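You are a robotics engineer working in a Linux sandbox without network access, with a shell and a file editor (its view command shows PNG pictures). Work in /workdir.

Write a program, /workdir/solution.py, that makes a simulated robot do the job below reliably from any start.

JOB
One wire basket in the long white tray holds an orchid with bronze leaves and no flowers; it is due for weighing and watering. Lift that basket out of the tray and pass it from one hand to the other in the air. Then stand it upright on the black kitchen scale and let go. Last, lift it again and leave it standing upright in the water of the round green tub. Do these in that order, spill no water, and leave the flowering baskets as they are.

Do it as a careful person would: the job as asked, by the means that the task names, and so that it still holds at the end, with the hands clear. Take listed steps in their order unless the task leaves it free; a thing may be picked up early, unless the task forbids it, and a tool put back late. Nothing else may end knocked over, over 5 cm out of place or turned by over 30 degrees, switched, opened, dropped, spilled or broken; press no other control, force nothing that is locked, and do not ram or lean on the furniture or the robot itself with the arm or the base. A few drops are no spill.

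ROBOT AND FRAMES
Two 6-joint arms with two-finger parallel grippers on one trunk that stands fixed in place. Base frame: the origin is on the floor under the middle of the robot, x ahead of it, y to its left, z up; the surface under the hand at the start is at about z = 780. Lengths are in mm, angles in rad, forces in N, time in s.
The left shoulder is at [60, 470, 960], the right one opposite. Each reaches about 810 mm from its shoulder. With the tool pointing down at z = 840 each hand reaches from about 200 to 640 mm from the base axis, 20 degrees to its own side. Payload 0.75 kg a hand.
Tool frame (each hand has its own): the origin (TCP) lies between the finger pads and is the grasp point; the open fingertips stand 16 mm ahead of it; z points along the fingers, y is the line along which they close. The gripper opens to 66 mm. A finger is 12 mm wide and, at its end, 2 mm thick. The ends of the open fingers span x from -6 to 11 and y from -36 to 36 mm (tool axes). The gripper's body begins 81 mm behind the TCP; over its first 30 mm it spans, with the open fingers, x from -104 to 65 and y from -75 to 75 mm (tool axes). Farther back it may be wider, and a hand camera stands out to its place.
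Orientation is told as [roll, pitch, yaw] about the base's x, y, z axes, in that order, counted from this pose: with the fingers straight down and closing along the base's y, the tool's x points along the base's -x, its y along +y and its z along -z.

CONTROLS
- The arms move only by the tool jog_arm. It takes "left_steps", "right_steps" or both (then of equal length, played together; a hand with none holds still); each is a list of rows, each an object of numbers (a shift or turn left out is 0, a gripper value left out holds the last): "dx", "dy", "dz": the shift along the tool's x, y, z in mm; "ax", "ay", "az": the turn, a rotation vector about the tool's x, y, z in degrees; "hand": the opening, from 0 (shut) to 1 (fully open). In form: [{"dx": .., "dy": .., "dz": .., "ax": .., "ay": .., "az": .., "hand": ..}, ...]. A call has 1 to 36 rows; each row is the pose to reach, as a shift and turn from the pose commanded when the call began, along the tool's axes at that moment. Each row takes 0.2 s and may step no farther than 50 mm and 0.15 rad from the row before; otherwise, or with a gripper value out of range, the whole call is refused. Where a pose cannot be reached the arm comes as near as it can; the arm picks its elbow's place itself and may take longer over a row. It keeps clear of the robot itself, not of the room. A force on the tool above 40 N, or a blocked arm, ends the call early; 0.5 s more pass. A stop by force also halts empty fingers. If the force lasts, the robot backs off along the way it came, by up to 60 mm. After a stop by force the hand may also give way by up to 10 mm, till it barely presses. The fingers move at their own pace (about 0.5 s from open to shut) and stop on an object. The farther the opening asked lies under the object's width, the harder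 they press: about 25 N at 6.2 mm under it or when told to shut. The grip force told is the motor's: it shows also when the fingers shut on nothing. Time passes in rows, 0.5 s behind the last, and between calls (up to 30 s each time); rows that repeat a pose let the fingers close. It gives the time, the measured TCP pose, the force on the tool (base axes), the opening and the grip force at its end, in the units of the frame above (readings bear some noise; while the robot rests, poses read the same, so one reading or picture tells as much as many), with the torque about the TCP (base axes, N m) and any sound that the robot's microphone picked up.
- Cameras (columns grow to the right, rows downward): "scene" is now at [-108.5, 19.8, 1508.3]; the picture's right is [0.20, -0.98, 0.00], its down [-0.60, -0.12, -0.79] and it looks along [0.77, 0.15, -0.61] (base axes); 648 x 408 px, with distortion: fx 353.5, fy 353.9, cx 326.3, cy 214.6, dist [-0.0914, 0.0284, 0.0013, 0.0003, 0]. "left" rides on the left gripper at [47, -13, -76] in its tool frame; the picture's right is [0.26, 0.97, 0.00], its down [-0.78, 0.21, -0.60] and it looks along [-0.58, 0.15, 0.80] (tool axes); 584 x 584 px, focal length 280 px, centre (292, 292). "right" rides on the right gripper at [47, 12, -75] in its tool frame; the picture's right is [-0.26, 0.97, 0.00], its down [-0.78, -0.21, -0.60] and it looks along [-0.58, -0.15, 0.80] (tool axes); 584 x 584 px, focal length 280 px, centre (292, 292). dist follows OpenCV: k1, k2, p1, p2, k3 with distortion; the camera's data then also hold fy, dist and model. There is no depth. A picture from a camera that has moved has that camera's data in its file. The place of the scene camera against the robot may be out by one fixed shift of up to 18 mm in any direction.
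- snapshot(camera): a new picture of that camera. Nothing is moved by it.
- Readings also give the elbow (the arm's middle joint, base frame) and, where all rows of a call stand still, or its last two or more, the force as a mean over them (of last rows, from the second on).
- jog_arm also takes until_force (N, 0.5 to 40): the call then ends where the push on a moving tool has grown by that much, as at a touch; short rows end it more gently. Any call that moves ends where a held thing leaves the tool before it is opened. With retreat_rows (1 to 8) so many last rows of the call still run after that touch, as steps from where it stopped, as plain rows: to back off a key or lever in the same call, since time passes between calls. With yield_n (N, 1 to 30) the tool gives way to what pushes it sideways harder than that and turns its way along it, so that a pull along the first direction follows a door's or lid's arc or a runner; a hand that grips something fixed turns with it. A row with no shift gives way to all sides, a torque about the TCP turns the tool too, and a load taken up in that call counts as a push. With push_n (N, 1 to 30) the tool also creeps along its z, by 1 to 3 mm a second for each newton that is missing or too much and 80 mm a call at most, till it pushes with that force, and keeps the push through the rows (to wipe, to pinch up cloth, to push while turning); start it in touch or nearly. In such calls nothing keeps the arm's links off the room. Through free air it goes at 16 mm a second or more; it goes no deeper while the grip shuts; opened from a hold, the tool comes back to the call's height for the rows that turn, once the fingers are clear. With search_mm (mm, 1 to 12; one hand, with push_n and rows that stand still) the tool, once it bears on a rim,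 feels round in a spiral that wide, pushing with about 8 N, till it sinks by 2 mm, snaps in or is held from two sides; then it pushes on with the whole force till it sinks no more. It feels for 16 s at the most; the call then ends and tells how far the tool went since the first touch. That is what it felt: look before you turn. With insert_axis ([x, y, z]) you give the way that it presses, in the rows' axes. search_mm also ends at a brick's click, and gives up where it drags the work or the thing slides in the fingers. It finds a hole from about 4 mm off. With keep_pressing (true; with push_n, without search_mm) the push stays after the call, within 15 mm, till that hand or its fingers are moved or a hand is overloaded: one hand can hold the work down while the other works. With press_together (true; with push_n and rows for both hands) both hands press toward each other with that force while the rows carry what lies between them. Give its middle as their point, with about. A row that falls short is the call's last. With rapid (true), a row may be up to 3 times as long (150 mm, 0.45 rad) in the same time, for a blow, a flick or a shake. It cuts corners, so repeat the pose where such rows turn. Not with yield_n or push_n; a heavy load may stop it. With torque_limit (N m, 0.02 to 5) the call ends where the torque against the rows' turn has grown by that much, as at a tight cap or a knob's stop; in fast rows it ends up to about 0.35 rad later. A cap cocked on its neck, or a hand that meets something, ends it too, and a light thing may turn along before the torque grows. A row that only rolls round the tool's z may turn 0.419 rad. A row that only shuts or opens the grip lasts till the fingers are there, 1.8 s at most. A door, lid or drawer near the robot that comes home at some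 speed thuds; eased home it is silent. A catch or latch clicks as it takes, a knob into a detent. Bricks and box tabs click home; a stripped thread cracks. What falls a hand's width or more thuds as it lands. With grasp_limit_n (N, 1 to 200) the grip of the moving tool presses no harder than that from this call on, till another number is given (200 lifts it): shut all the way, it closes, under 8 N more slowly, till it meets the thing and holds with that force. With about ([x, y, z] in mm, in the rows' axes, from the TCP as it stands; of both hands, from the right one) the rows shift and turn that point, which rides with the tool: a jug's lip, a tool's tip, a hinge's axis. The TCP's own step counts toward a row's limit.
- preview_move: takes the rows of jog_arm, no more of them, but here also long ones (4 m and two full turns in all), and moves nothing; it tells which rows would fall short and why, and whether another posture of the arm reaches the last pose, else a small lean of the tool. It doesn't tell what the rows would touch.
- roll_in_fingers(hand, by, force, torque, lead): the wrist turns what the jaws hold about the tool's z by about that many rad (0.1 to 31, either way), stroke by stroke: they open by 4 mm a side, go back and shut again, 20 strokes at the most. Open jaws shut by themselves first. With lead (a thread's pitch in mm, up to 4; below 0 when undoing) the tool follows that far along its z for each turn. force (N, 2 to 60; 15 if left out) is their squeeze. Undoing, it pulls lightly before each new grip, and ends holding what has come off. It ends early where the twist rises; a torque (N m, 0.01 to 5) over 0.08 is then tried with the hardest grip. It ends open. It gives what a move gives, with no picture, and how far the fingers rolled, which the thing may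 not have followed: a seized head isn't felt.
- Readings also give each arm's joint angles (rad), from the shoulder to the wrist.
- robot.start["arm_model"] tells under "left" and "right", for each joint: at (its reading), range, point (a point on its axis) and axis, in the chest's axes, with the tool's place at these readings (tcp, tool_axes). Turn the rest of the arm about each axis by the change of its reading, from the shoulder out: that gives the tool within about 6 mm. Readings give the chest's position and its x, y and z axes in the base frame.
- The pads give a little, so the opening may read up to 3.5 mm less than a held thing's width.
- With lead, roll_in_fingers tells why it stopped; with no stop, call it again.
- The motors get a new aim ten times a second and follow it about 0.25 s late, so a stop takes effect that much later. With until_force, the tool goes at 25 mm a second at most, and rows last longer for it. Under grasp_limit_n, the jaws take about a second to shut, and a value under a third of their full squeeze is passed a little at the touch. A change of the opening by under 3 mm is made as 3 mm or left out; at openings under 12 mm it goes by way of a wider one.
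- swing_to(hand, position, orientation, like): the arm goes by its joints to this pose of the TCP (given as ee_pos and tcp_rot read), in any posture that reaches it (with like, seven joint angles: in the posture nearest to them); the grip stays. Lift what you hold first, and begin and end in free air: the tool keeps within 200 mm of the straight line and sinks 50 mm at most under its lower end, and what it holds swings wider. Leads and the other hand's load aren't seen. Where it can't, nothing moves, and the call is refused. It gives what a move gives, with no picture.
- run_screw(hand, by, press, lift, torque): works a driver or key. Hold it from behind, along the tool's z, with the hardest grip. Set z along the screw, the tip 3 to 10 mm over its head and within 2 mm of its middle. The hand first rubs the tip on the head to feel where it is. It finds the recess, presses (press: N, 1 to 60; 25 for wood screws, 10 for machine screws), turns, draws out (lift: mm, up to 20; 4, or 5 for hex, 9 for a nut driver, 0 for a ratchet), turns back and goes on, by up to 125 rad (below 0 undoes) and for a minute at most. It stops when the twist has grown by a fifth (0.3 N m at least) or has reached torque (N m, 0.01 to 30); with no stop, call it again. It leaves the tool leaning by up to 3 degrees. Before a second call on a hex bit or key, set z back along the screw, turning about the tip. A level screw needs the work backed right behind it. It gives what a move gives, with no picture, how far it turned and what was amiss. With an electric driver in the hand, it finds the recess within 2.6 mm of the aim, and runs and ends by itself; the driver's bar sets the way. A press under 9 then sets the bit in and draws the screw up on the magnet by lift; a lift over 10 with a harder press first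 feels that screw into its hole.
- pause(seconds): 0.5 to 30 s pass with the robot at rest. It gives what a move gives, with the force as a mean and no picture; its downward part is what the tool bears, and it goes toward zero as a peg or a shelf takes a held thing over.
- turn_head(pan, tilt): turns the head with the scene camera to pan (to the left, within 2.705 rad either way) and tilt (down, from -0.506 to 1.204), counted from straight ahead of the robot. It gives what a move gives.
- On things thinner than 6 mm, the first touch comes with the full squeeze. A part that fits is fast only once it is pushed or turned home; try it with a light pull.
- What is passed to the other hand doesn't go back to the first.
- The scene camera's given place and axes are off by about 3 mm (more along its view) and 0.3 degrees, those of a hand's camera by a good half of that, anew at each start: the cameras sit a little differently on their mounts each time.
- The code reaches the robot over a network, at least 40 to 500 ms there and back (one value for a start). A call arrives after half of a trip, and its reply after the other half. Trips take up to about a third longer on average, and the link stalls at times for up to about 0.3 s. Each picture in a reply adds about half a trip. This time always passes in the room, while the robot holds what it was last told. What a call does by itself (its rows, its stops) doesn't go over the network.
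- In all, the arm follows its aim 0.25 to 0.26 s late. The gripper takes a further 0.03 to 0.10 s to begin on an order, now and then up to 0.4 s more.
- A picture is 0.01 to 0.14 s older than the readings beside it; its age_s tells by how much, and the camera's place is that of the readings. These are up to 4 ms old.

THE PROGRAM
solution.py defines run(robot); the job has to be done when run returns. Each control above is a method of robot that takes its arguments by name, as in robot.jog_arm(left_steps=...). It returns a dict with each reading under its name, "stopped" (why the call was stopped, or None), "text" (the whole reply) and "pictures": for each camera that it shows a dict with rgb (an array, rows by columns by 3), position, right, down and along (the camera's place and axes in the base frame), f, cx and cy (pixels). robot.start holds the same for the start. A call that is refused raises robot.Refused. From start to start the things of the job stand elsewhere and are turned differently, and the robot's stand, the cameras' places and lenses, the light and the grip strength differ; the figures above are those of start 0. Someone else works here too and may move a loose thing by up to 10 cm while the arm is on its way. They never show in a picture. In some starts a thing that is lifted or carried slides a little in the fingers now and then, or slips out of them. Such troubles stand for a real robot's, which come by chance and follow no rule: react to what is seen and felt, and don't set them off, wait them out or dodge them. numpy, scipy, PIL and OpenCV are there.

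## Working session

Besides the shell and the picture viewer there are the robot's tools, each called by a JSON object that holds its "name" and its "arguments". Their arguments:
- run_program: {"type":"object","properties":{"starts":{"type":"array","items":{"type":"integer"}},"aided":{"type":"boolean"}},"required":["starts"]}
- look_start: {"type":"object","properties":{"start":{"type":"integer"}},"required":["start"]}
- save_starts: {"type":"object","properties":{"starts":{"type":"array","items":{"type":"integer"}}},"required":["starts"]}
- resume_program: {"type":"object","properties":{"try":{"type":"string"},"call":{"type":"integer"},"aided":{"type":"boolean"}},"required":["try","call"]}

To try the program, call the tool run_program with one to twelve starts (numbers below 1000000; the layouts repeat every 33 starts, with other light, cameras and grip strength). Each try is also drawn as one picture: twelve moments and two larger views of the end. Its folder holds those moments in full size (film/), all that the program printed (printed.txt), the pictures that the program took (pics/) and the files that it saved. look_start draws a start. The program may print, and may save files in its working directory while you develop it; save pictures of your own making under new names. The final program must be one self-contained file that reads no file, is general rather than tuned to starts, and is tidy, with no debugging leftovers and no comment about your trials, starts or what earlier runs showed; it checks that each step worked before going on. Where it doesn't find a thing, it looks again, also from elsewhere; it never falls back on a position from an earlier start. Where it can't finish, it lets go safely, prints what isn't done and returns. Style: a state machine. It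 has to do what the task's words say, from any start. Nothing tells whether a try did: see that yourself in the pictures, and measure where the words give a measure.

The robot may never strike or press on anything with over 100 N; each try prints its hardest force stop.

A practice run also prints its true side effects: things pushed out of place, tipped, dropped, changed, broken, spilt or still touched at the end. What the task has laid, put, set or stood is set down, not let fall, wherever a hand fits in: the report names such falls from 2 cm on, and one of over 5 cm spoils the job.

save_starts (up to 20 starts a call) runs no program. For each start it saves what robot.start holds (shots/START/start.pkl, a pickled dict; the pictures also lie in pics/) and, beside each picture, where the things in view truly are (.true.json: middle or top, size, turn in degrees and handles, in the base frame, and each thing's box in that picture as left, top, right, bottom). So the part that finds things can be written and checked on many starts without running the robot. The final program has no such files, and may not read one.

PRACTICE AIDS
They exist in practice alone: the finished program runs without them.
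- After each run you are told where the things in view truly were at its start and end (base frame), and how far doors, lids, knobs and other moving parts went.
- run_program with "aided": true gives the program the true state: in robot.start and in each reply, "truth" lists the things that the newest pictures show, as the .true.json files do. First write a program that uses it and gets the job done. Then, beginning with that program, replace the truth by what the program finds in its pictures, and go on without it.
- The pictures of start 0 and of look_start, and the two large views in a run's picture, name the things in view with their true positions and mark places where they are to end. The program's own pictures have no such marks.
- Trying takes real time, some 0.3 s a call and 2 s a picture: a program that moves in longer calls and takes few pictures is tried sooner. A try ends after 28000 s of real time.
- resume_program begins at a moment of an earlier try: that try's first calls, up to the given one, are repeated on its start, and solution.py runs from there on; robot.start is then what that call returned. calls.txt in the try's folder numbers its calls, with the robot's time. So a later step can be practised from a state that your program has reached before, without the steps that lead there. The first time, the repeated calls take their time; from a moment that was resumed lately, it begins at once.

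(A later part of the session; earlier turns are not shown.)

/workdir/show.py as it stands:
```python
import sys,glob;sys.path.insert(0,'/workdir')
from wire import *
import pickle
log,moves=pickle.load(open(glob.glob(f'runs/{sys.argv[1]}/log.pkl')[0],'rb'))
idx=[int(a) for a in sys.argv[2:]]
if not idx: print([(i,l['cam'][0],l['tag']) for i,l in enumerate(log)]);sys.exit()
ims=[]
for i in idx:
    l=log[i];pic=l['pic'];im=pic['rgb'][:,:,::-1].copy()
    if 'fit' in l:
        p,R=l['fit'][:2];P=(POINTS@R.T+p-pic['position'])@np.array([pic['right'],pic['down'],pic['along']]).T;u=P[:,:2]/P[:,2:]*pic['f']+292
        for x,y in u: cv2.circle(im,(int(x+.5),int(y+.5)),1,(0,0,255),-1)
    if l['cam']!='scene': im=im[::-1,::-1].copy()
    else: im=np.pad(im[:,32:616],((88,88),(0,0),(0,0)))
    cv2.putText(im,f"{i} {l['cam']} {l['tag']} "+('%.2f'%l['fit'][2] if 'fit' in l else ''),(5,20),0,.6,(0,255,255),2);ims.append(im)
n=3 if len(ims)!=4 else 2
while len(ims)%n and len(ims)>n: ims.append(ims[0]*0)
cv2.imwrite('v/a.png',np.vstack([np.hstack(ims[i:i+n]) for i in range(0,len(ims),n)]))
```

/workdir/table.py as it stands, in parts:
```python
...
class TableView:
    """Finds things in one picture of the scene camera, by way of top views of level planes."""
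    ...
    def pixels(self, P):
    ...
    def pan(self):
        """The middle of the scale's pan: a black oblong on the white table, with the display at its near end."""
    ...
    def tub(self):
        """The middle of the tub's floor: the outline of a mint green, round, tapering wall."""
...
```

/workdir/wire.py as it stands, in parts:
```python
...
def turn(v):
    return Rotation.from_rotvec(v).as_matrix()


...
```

```bash
cd /workdir; python3 - <<'E'
import json
T=json.load(open('shots/3/pics/000_scene.true.json'));print(type(T))
for t in (T if isinstance(T,list) else T['things']): print(t)
import cv2,numpy as np
ims=[cv2.imread(f'shots/{s}/pics/000_scene.png') for s in (1,3,6,9,12,15)]
cv2.imwrite('v/a.png',np.vstack([np.hstack(ims[i:i+2]) for i in (0,2,4)]))
E
nproc; ls runs; cat runs/010_start18/printed.txt | cut -c1-200 | head -90
```

```text
<class 'dict'>
{'name': 'bronze wing basket', 'centre': [784.0, 321.0, 914.0], 'size': [104.0, 104.0, 259.0], 'yaw': -144.0, 'tilt': 0, 'foot_top_z': [784.0, 1043.0], 'handles': [[775.0, 319.0, 1007.0]], 'box': [300, 104, 329, 169]}
{'name': 'kitchen scale pan', 'top': [428.0, 20.0, 798.0], 'size': [146.0, 140.0], 'yaw': -90.0}
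{'name': 'soak tub', 'top': [530.0, -200.0, 784.0], 'size': [126.0, 126.0], 'yaw': -90.0}
{'name': 'kitchen scale tare button', 'centre': [324.0, -35.0, 799.0], 'handles': [[324.0, -35.0, 801.0]], 'moves': 'slides', 'axis': [0.0, 0.0, -1.0], 'now': -0.0, 'shut_open': [0.0, 2.0], 'box': [383, 269, 390, 275]}
{'name': 'kitchen scale', 'centre': [410.0, 20.0, 789.0], 'size': [170.0, 220.0, 18.0], 'yaw': -90.0, 'tilt': 0, 'foot_top_z': [780.0, 798.0], 'box': [339, 216, 403, 281]}
{'name': 'soaking tub', 'centre': [530.0, -200.0, 831.0], 'size': [204.0, 199.0, 103.0], 'yaw': -90.0, 'tilt': 0, 'foot_top_z': [780.0, 883.0], 'box': [417, 200, 487, 254]}
{'name': 'feed meter key', 'centre': [580.0, 24.0, 797.0], 'handles': [[580.0, 24.0, 799.0]], 'moves': 'slides', 'axis': [0.0, 0.0, -1.0], 'now': -0.0, 'shut_open': [0.0, 2.0]}
{'name': 'feed meter', 'centre': [580.0, 85.0, 788.0], 'size': [151.0, 28.0, 16.0], 'yaw': -90.0, 'tilt': 0, 'foot_top_z': [780.0, 796.0], 'box': [341, 199, 383, 213]}
2
002_start0
003_start16
003_start7
003_start9
004_start0
005_start0
006_start18
007_start18
008_start18
009_start18
010_start18
pan [378.  70. 798.] tub [ 480. -150.  784.]
head [  -8.1    6.  -129.     0. ]
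at 10.3 [709.2 356.5 998.9] [ 0.7 -0.5  2.6] q [ 40.1  88.4  28.6 -53. ] lag [ 0.3  0.5  0.4  0.6  0.8 -0.6] F [-13.9   3.7   5.1] 66.0
see left back100 0.90 42.9 [792.9 381.5 996.3] in tool [17.3 15.8 84.1] yaw -127 up [-0.4  2.4] up in tool [2.3 9.8]
at 12.9 [761.2 380.  983.5] [-0.9  1.7 -2.1] q [ 48.9  74.   25.  -46.1] lag [ 0.1  0.3  1.  -0.2  0.   0.2] F [-18.8   2.9   3.9] 66.0
see left back45 0.86 42.9 [795.4 381.8 999.4] in tool [-9.7 -1.6 36.4] yaw -127 up [0.1 2.6] up in tool [ 2.6 10.3]
at 21.3 [809.1 381.6 984.5] [-0.3 -1.7 -4.1] q [ 58.4  54.2  28.7 -36.2] lag [-0.1  3.1 -0.6 -0.   0.1 -0. ] F [20.9 -4.2 -7.1] 66.0
see left back0 0.77 33.6 [ 797.1  380.7 1002. ] in tool [-19.3   0.4  -8.9] yaw -127 up [0.8 2.6] up in tool [ 2.9 10.7]
at 23.8 [811.4 381.6 992.4] [ 0.3 -0.5  1.1] q [ 58.4  53.   29.5 -35.5] lag [-0.2  3.1  0.3 -0.2  0.2  0.3] F [-4.   1.  -6.7] 66.0
see left back0 0.76 30.7 [ 796.3  379.8 1000.5] in tool [-10.6  -0.3 -13.6] yaw -127 up [0.7 2.9] up in tool [ 2.7 11. ]
TRUE shut [ 795.  369. 1012.] lean [-2. -3. 94.] yaw -125.0 tilt 5 foot 783.0 gaps 20.5 66.0 N 8.5 0.0
see left shut 0.73 20.0 [ 798.6  382.5 1006.6] in tool [-15.3   2.6 -10. ] yaw -123 up [ 4.3 -0.3] up in tool [-1.1 14.2]
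lifted 31.8 [ 831.   378.6 1059.9] [  0.4   0.9 -20.7] q [ 58.8  37.6  49.9 -22.8] lag [-0.   3.4  2.2 -0.9 -0.6  1.2] F [  0.3  -0.2 -12.6] 20.4
lifted 33.2 [ 831.3  375.1 1075.5] [ 0.4 -1.9  2. ] q [ 58.9  35.5  49.3 -22.1] lag [-0.   3.6  1.6  0.3 -0.  -0.1] F [ 0.7 -0.2 -9.1] 20.4
TRUE lifted [ 814.  365. 1094.] lean [-2. -2. 94.] yaw -125.0 tilt 5 foot 865.0 gaps 20.4 66.0 N 8.3 0.1
see left lifted 0.68 18.8 [ 820.5  377.2 1092.5] in tool [-18.6   2.9  -7.3] yaw -124 up [ 4.2 -0.8] up in tool [-2.  14.1]
ring [ 38.5 205. ]
yawed 37.4 [ 826.2  308.8 1083.7]  q [ 58.8  34.7  -9.8 -14.7] lag [-0.   3.5  0.8  0.5  0.5 -0.3] F [18.8 -6.2 -7.2] 20.4
yawed 41.2 [ 766.4  208.3 1078. ]  q [ 58.7  34.9 -70.6 -39.2] lag [-0.   3.4  1.  -0.7  0.4  0.2] F [-4.2 -0.6 -8.6] 20.4
yawed 45.4 [ 635.3  159.2 1084.1]  q [ 58.6  34.4 -79.3 -79.6] lag [-0.   3.3  0.5 -0.8  0.5  0.2] F [-5.4  1.3 -9. ] 20.3
TRUE yawed [ 626.  162. 1092.] lean [-3. -2. 94.] yaw 139.0 tilt 8 foot 860.0 gaps 20.3 66.0 N 7.8 0.1
see left yawed 0.56 18.3 [ 640.8  161.8 1113.6] in tool [-29.5   5.8   2.5] yaw 145 up [ 0.8 -5. ] up in tool [ 1.4 14.7]
carry 49.2 [ 577.7  137.3 1073.1] [-1.9  0.1 -7. ] q [ 44.   64.5 -76.  -79.5] lag [-0.1  3.7  0.3 -1.  -0.3 -0. ] F [26.8 -5.6 -8.4] 20.3
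carry 52.2 [ 467.1   93.6 1074.3] [0.8 0.8 5.5] q [ 27.2  95.1 -67.8 -75.7] lag [-0.2  3.   0.3 -0.7  0.1 -0.1] F [16.5 -6.2 -9.1] 20.3
carry 54.8 [ 374.    55.3 1065.8] [-1.  -1.   0.5] q [ 24.6 101.8 -70.  -80.8] lag [ 0.   3.   0.4 -0.3  0.5 -0.2] F [14.3 -9.  -9.3] 20.3
TRUE there [ 365.   61. 1076.] lean [-2.  0. 94.] yaw 125.0 tilt 6 foot 846.0 gaps 20.3 66.0 N 7.8 0.1
see left there 0.52 14.2 [ 380.    61.3 1088.8] in tool [-23.9   4.5  -2.9] yaw 131 up [-0. -5.] up in tool [ 0.9 15.1]
R 60.0 [ 399.9  -40.7 1110.7] [-1.7  0.7  2.5] q [  19.8   81.5 -102.2  -68.3] lag [ 0.   0.4  0.5 -0.6  0.5  0.4] F [-15.8  -9.2  -3.5] 66.0
see right back130 0.62 1.3 [ 357.3   52.7 1078.6] in tool [  4.3  21.1 105.4] yaw 125 up [-2.2 -3.1] up in tool [  2.5 -17.6]
R 64.2 [ 368.1    1.4 1107.4] [-0.8  0.6 -2.9] q [  19.9   82.1 -101.   -62.2] lag [ 0.1  0.7  0.  -0.6 -0.2 -0.2] F [5.2 3.5 4.3] 66.0
see right back70 0.55 22.9 [ 355.    57.  1078.3] in tool [13.2  0.3 62.7] yaw 125 up [-2.2 -2.9] up in tool [  2.6 -17.2]
R 66.6 [ 358.6   36.8 1113.4] [-0.4 -2.4  3.4] q [  22.3   77.3 -101.6  -57.7] lag [ 0.  -0.1  1.1 -0.4  0.  -0.1] F [-10.9 -11.7  -3.2] 66.0
see right back35 0.43 11.4 [ 354.4   57.6 1078.5] in tool [28.3 -0.3 29.5] yaw 124 up [-2.  -2.7] up in tool [  2.6 -16.8]
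R 70.4 [ 351.4   74.9 1109.8] [ 0.6  0.9 -0.4] q [  27.2   70.1 -103.5  -54.6] lag [-0.   2.2  1.2  0.1  0.1 -0.6] F [-2.1 -4.1 -7.4] 66.0
see right back0 0.33 5.6 [ 354.5   59.2 1079.4] in tool [33.5  0.3 -7.6] yaw 121 up [-2.9 -5.6] up in tool [  4.2 -19.6]
R 72.9 [ 350.5   75.3 1112.6] [-0.3 -0.2  1.4] q [  27.1   69.7 -103.6  -55. ] lag [-0.1  2.   1.1 -0.   0.4 -0.5] F [-1.9 -2.7 -6. ] 66.0
see right back0 0.33 5.4 [ 354.1   58.8 1079.5] in tool [36.3  0.1 -7.7] yaw 121 up [-2.8 -4.3] up in tool [  3.7 -18.3]
TRUE around [ 362.   61. 1080.] lean [-3. -1. 94.] yaw 125.0 tilt 7 foot 849.0 gaps 20.3 66.0 N 7.6 0.1
TRUE both [ 362.   62. 1080.] lean [-3.  1. 94.] yaw 121.0 tilt 6 foot 850.0 gaps 19.6 0.0 N 5.7 23.9
see right both 0.37 6.5 [ 353.9   60.4 1080.4] in tool [39.3 -2.2 -6.4] yaw 120 up [-3.1 -3.9] up in tool [  3.9 -17.7]
TRUE left open [ 359.   61. 1080.] lean [ 4.  1. 94.] yaw 115.0 tilt 3 foot 853.0 gaps 66.0 0.0 N 0.1 23.1
TRUE left away [ 360.   61. 1080.] lean [ 4.  1. 94.] yaw 115.0 tilt 3 foot 853.0 gaps 66.0 0.0 N 0.1 23.2
see right held 0.28 3.2 [ 356.2   48.6 1090.3] in tool [ 32.5  -1.6 -20. ] yaw 116 up [-13.3 -12.2] up in tool [ 15.5 -22.8]
scale 20.0 90.7 [ 347.3   75.9 1060.1] [-1.   0.6 -7.1] q [ 29.5  75.5 -98.7 -54.2] lag [ 0.2  0.8 -0.  -0.9 -0.3  0.2] F [2.6 2.6 3.4] 0.0
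TRUE  [ 359.   61. 1023.] lean [ 4.  3. 94.] yaw 115.0 tilt 3 foot 797.0 gaps 66.0 0.0 N 0.1 23.7
scale 12.5 92.4 [ 349.4   76.4 1059.9] [1.1 1.1 0.2] q [ 29.5  76.3 -96.8 -53.5] lag [ 0.2  1.  -0.1 -0.  -0.2  0.3] F [11.8 12.7  5.2] 0.0
TRUE  [ 361.   61. 1023.] lean [ 5.  2. 94.] yaw 116.0 tilt 2 foot 797.0 gaps 66.0 0.0 N 0.1 23.3
scale 5.0 94.2 [ 349.3   76.5 1059.8] [1.  1.2 7.6] q [ 29.5  76.7 -95.6 -53.4] lag [ 0.2  0.6 -0.4  0.2 -0.3  0.3] F [ 9.7 10.6  8.5] 0.0
TRUE  [ 361.   61. 1023.] lean [ 5.  2. 94.] yaw 116.0 tilt 2 foot 797.0 gaps 66.0 0.0 N 0.1 23.0
see right down 0.31 3.1 [ 364.4   35.2 1034.9] in tool [ 34.7  -5.7 -36.3] yaw 101 up [-19.9 -13.9] up in tool [ 22.3 -21.4]
TRUE let go [ 364.   70. 1021.] lean [ 6.  7. 94.] yaw 116.0 tilt 0 foot 798.0 gaps 66.0 66.0 N 0.0 0.1
TRUE away [ 364.   70. 1021.] lean [ 6.  7. 94.] yaw 116.0 tilt 0 foot 798.0 gaps 66.0 66.0 N 0.1 0.1
see right away 0.57 22.5 [ 355.6   62.7 1022.7] in tool [24.6 -2.2 94.3] yaw 116 up [2.6 0.8] up in tool [ -2.6 -13.9]
head [61.  70.9]
at 106.7 [ 329.3  -19.4 1017.5] [ 1.8 -0.8  5.5] q [ 19.5 124.1 -19.4 -65.7] lag [-0.2  0.  -0.1 -0.5  0.7  0.4] F [2.3 0.4 7. ] 66.0
see right back100 0.76 35.7 [ 355.8   68.8 1025.5] in tool [ 8.8  4.7 91.9] yaw 117 up [ 2.  -1.5] up in tool [-1.9  9.6]
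at 109.3 [ 345.3   41.9 1014.6] [-0.4  2.3 -0.1] q [ 27.  110.1 -17.1 -58.3] lag [ 0.2  0.1  0.8  0.1  0.3 -0.3] F [ -8.7 -13.    4.2] 66.0
see right back45 0.80 37.7 [ 357.2   69.1 1024.5] in tool [-4.7 -2.2 30.9] yaw 117 up [ 1.9 -2.1] up in tool [-1.8  8.3]
at 114.8 [ 362.1   81.5 1013.1] [ 0.3 -0.9 -0.6] q [ 32.8  99.1 -17.3 -53.1] lag [ 0.1  2.5  0.2 -0.4  0.1  0.3] F [ 8.9 15.1 -9.3] 66.0
see right back0 0.65 24.9 [ 358.3   68.9 1023.8] in tool [-12.8  -0.6 -11.1] yaw 117 up [ 1.5 -2.7] up in tool [-2.5  7.7]
at 122.8 [ 362.4   81.7 1013.7] [-0.5 -0.5  0.6] q [ 33.   98.8 -17.6 -53.4] lag [ 0.2  2.7 -0.1 -0.  -0.  -0.1] F [ 8.7 15.1 -9.5] 66.0
see right back0 0.66 25.4 [ 358.1   69.  1023.8] in tool [-12.3   0.  -11.5] yaw 117 up [ 1.6 -2.6] up in tool [-2.1  8. ]
TRUE shut [ 365.   70. 1022.] lean [ 2.  8. 93.] yaw 117.0 tilt 2 foot 797.0 gaps 66.0 20.2 N 0.1 7.6
see right shut 0.54 15.5 [ 360.4   70.5 1028.5] in tool [-17.8   0.4  -8.3] yaw 123 up [-3.3 -3.8] up in tool [2.6 4.8]
lifted 130.2 [ 364.6   81.9 1119.4]  q [ 21.5  93.6 -23.9 -36.1] lag [ 0.3  3.3  1.2  0.4  0.5 -0.4] F [ -0.2   0.7 -15.6] 20.2
TRUE lifted [ 366.   72. 1130.] lean [ 2. 10. 93.] yaw 117.0 tilt 3 foot 904.0 gaps 66.0 20.2 N 0.0 7.5
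see right lifted 0.57 16.6 [ 360.4   71.2 1134.3] in tool [-16.5   0.4  -9.2] yaw 123 up [-3.5 -1.9] up in tool [2.7 5.5]
over tub 136.9 [ 490.3 -146.1 1119.6]  q [  6.3 117.4   0.3 -43.7] lag [ 0.1  3.   0.1 -0.   0.5 -0. ] F [14.7 11.9 -7.1] 19.6
TRUE over tub [ 489. -150. 1130.] lean [ 7.  7. 94.] yaw 85.0 tilt 3 foot 904.0 gaps 66.0 19.6 N 0.2 6.2
see right over tub 0.64 18.2 [ 477.4 -151.8 1125.6] in tool [ -8.3   3.2 -12.5] yaw 93 up [-4.   1.2] up in tool [3.7 7.4]
tub 20.0 141.8 [ 490.2 -146.4 1018.2] [-0.1 -0.3 -2.8] q [ 19.7 122.4   0.1 -61.6] lag [-0.   0.3  0.2 -0.3  0.8  0.4] F [1.9 1.5 4.5] 19.6
TRUE  [ 489. -150. 1029.] lean [ 8.  8. 94.] yaw 85.0 tilt 3 foot 803.0 gaps 66.0 19.6 N 0.0 6.1
tub 12.5 143.5 [ 491.2 -147.5 1011. ] [ 0.9 -1.4 -2.5] q [ 21.2 122.5   0.8 -63.5] lag [0.  0.6 0.3 0.1 0.6 0.3] F [-0.6 -2.1  4.1] 19.6
TRUE  [ 490. -152. 1022.] lean [ 8.  6. 94.] yaw 84.0 tilt 3 foot 796.0 gaps 66.0 19.6 N 0.1 6.2
tub 5.0 145.3 [ 490.9 -147.2 1005.3] [ 0.6 -1.1 -0.7] q [ 22.2 122.5   1.  -64.8] lag [0.1 0.4 0.2 0.3 0.6 0.2] F [ 0.6 -0.3  5.3] 19.6
TRUE  [ 490. -151. 1016.] lean [ 8.  7. 94.] yaw 84.0 tilt 3 foot 790.0 gaps 66.0 19.6 N 0.1 6.2
tub -2.5 147.1 [ 490.8 -147.1  998.8] [ 0.5 -1.   0.3] q [ 23.3 122.6   1.  -66.1] lag [0.1 0.3 0.3 0.3 0.5 0.2] F [-0.3 -0.7  5.2] 19.5
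TRUE  [ 490. -151. 1009.] lean [ 8.  7. 93.] yaw 84.0 tilt 3 foot 783.0 gaps 66.0 19.5 N 0.1 6.4
tub -10.0 148.8 [ 490.6 -148.   998.1] [ 0.3 -1.9  7.1] q [ 24.1 122.6   1.  -67.9] lag [ 0.  -0.2  0.3  0.3  0.   0.2] F [-5.5 -4.7 11. ] 19.5
TRUE  [ 490. -152. 1009.] lean [ 8.  7. 94.] yaw 84.0 tilt 2 foot 783.0 gaps 66.0 19.5 N 0.1 5.7
tub -17.5 150.6 [ 491.  -149.3  997.5] [ 0.7 -3.2 14. ] q [ 24.6 122.5   1.2 -69.2] lag [-0.1 -1.   0.2  0.5 -0.1  0.1] F [-5.6 -5.1 12.6] 19.8
TRUE  [ 491. -154. 1008.] lean [ 8.  5. 93.] yaw 84.0 tilt 2 foot 783.0 gaps 66.0 19.8 N 0.0 6.5
see right down 0.65 19.8 [ 483.5 -153.8 1007.8] in tool [-11.9   0.9  -6.4] yaw 85 up [ 0.  -1.5] up in tool [-0.7 11.2]
TRUE let go [ 486. -162. 1007.] lean [ 8.  3. 94.] yaw 86.0 tilt 0 foot 784.0 gaps 66.0 65.7 N 0.0 0.0
TRUE away [ 486. -162. 1007.] lean [ 8.  3. 94.] yaw 86.0 tilt 0 foot 784.0 gaps 66.0 65.7 N 0.0 0.0
see right away 0.86 40.0 [ 478.7 -160.7 1010.6] in tool [ 8.2 -0.7 81.5] yaw 88 up [ 1.1 -2.8] up in tool [-2.5 11.8]
```

View /workdir/v/a.png

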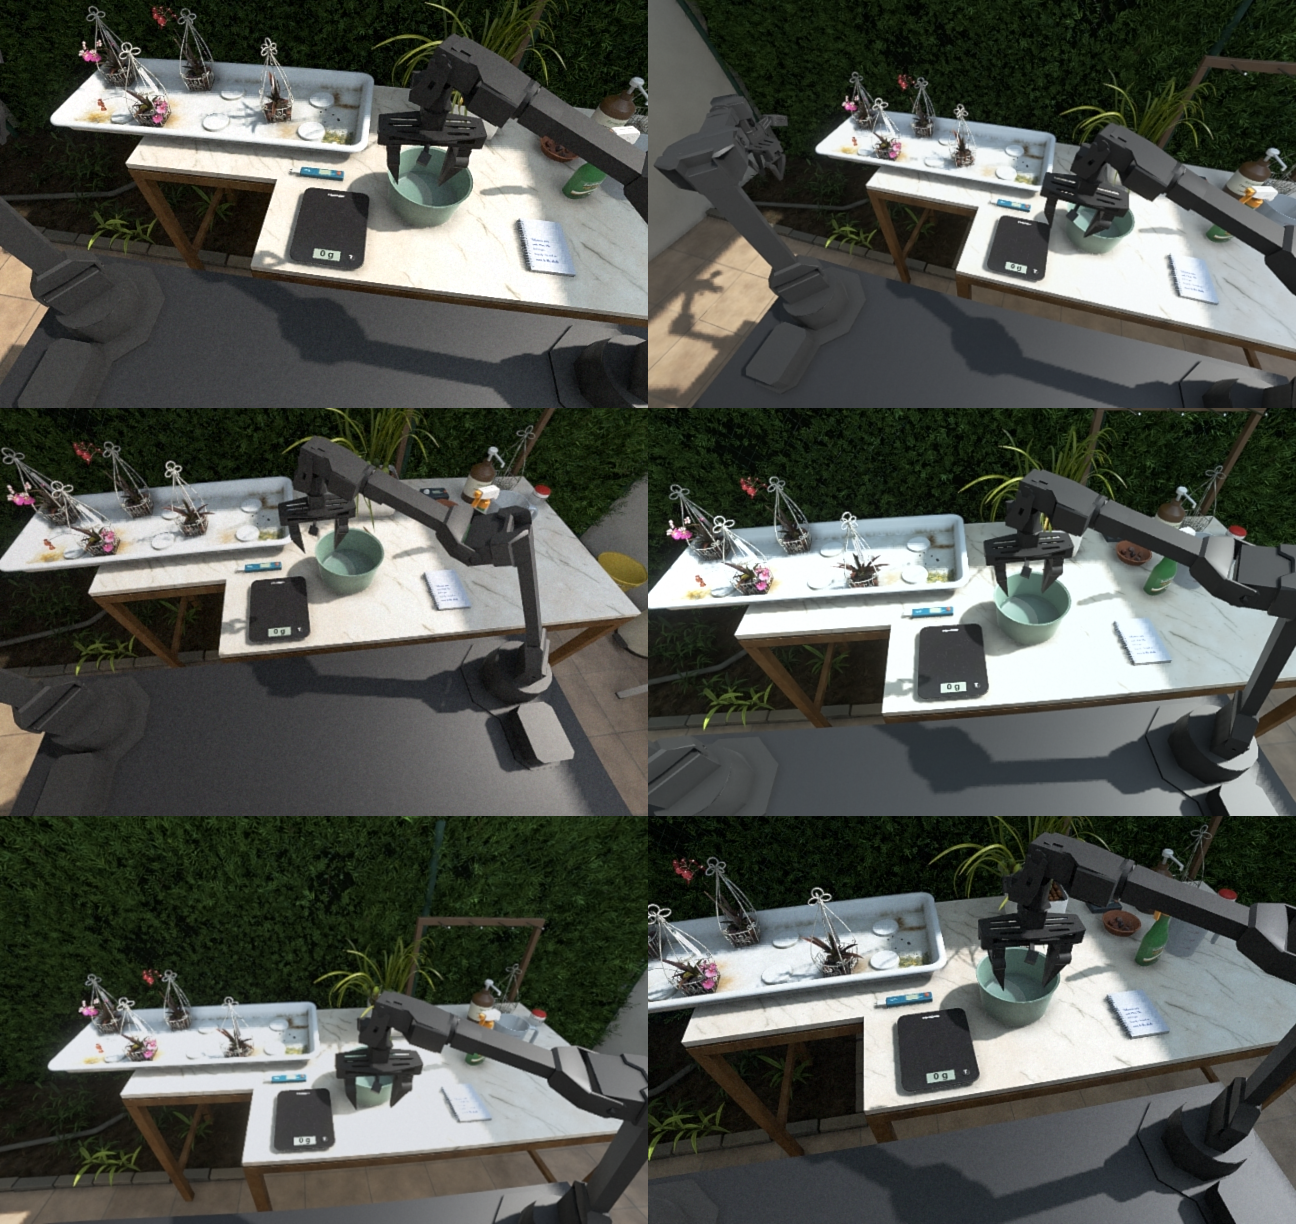

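```bash
cd /workdir; python3 show.py 010_start18; python3 - <<'E'
import pickle,cv2,numpy as np
from table import *
log,_=pickle.load(open('runs/010_start18/log.pkl','rb'))
ims=[]
for i in (10,21,28,38,48,36):
    l=log[i];print(i,l['cam'],l['tag'])
    if l['cam']!='scene': continue
    V=TableView(l['pic']);b=[t for t in l['truth'] if t['name']=='bronze wing basket'][0]
    u=V.pixels(np.array([b['centre']]))[0].astype(int)
    im=l['pic']['rgb'][:,:,::-1]
    im=np.pad(im,((100,100),(100,100),(0,0)))[u[1]+100-80:u[1]+100+80,u[0]+100-70:u[0]+100+70]
    ims.append(cv2.resize(im,None,fx=3.5,fy=3.5,interpolation=cv2.INTER_CUBIC))
while len(ims)<6: ims.append(ims[0]*0)
cv2.imwrite('v/a.png',np.vstack([np.hstack(ims[:3]),np.hstack(ims[3:])]))
E
```

```text
[(0, 'l', 'back100'), (1, 'l', 'back45'), (2, 'l', 'back0'), (3, 'l', 'back0'), (4, 's', 'shut'), (5, 'l', 'shut'), (6, 's', 'lifted'), (7, 'l', 'lifted'), (8, 's', 'yawed'), (9, 'l', 'yawed'), (10, 's', 'there'), (11, 'l', 'there'), (12, 'r', 'back130'), (13, 'r', 'back70'), (14, 'r', 'back35'), (15, 'r', 'back0'), (16, 'r', 'back0'), (17, 's', 'around'), (18, 's', 'both'), (19, 'r', 'both'), (20, 's', 'left open'), (21, 's', 'left away'), (22, 'r', 'held'), (23, 's', ''), (24, 's', ''), (25, 's', ''), (26, 'r', 'down'), (27, 's', 'let go'), (28, 's', 'away'), (29, 'r', 'away'), (30, 'r', 'back100'), (31, 'r', 'back45'), (32, 'r', 'back0'), (33, 'r', 'back0'), (34, 's', 'shut'), (35, 'r', 'shut'), (36, 's', 'lifted'), (37, 'r', 'lifted'), (38, 's', 'over tub'), (39, 'r', 'over tub'), (40, 's', ''), (41, 's', ''), (42, 's', ''), (43, 's', ''), (44, 's', ''), (45, 's', ''), (46, 'r', 'down'), (47, 's', 'let go'), (48, 's', 'away'), (49, 'r', 'away')]
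10 scene there
21 scene left away
28 scene away
38 scene over tub
48 scene away
36 scene lifted
```

View /workdir/v/a.png

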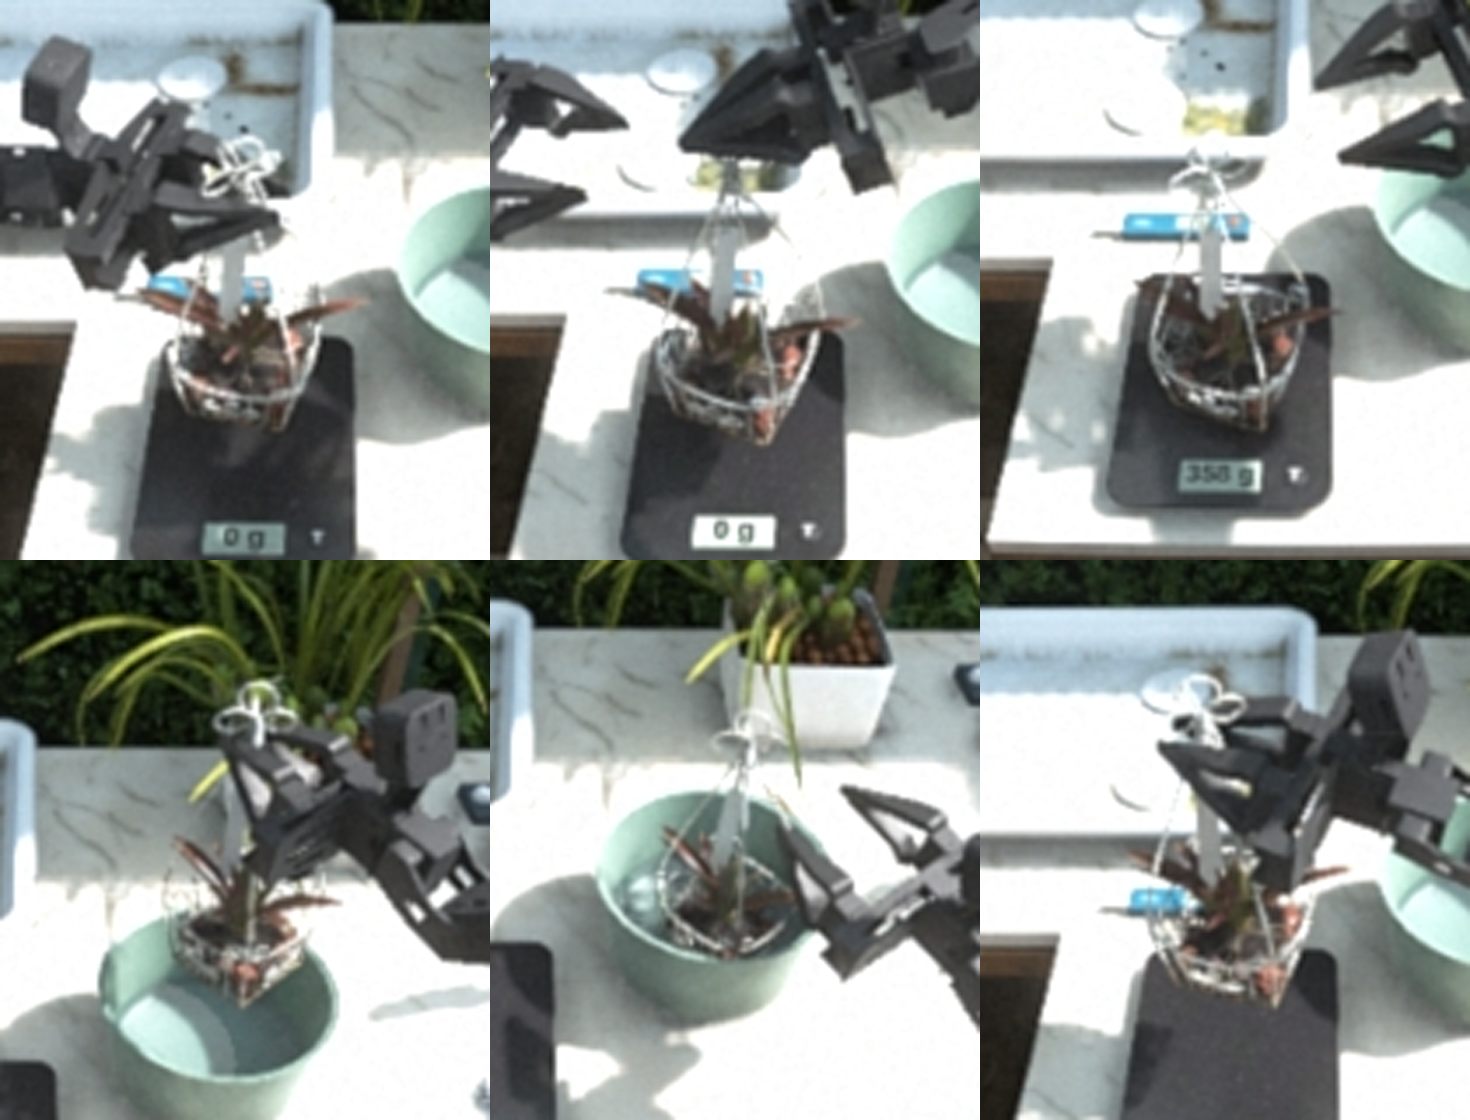

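```bash
cd /workdir; python3 - <<'E'
import pickle,cv2,numpy as np,json
from table import *
log,_=pickle.load(open('runs/010_start18/log.pkl','rb'))
rows=[]
for i in (28,21,10,48):
    l=log[i];V=TableView(l['pic']);b=[t for t in l['truth'] if t['name']=='bronze wing basket'][0]
    a=np.radians(b['yaw']+45);G=np.stack(np.meshgrid(np.arange(-90,90,.6),np.arange(-90,90,.6),indexing='ij'),-1)
    ims=[]
    for h in (0,45,55,65,75):
        P=np.dstack([G@turn(UP*a)[:2,:2].T+b['centre'][:2],np.full(G.shape[:2],b['foot_top_z'][0]+h)])
        im=cv2.remap(l['pic']['rgb'][:,:,::-1].copy(),V.pixels(P),None,cv2.INTER_CUBIC)
        cv2.circle(im,(150,150),int(55/.6),(0,0,255),1);cv2.circle(im,(150,150),2,(0,255,0),-1)
        ims.append(im)
    rows.append(np.hstack(ims))
cv2.imwrite('v/a.png',np.vstack(rows))
V=TableView(log[28]['pic']);print(V.pan(),V.score,V.tub(),V.score)
for i in (4,10,17,21,27,34,36,38,40,45,47,48):
    V=TableView(log[i]['pic']);print(i,log[i]['tag'],V.pan(),'%.2f'%V.score,V.tub(),'%.2f'%V.score)
E
```

```text
[383.   72.5 798. ] 0.77058786 [ 480.  -147.5  784. ] 0.44572315
4 shut [383.   72.5 798. ] 0.86 [ 475. -150.  784.] 0.58
10 there [383.   72.5 798. ] 0.72 [ 475. -150.  784.] 0.58
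17 around [383.   72.5 798. ] 0.69 [ 475. -150.  784.] 0.57
21 left away [385.5  72.5 798. ] 0.68 [ 475. -150.  784.] 0.58
27 let go [383.   72.5 798. ] 0.74 [ 477.5 -147.5  784. ] 0.59
34 shut [383.   72.5 798. ] 0.68 None 0.39
36 lifted [385.5  72.5 798. ] 0.68 None 0.21
38 over tub [383.   72.5 798. ] 0.87 [ 485. -150.  784.] 0.40
40  [383.   72.5 798. ] 0.86 None 0.32
45  [383.   72.5 798. ] 0.84 None 0.31
47 let go [383.   72.5 798. ] 0.84 None 0.32
48 away [383.   72.5 798. ] 0.84 None 0.33
```

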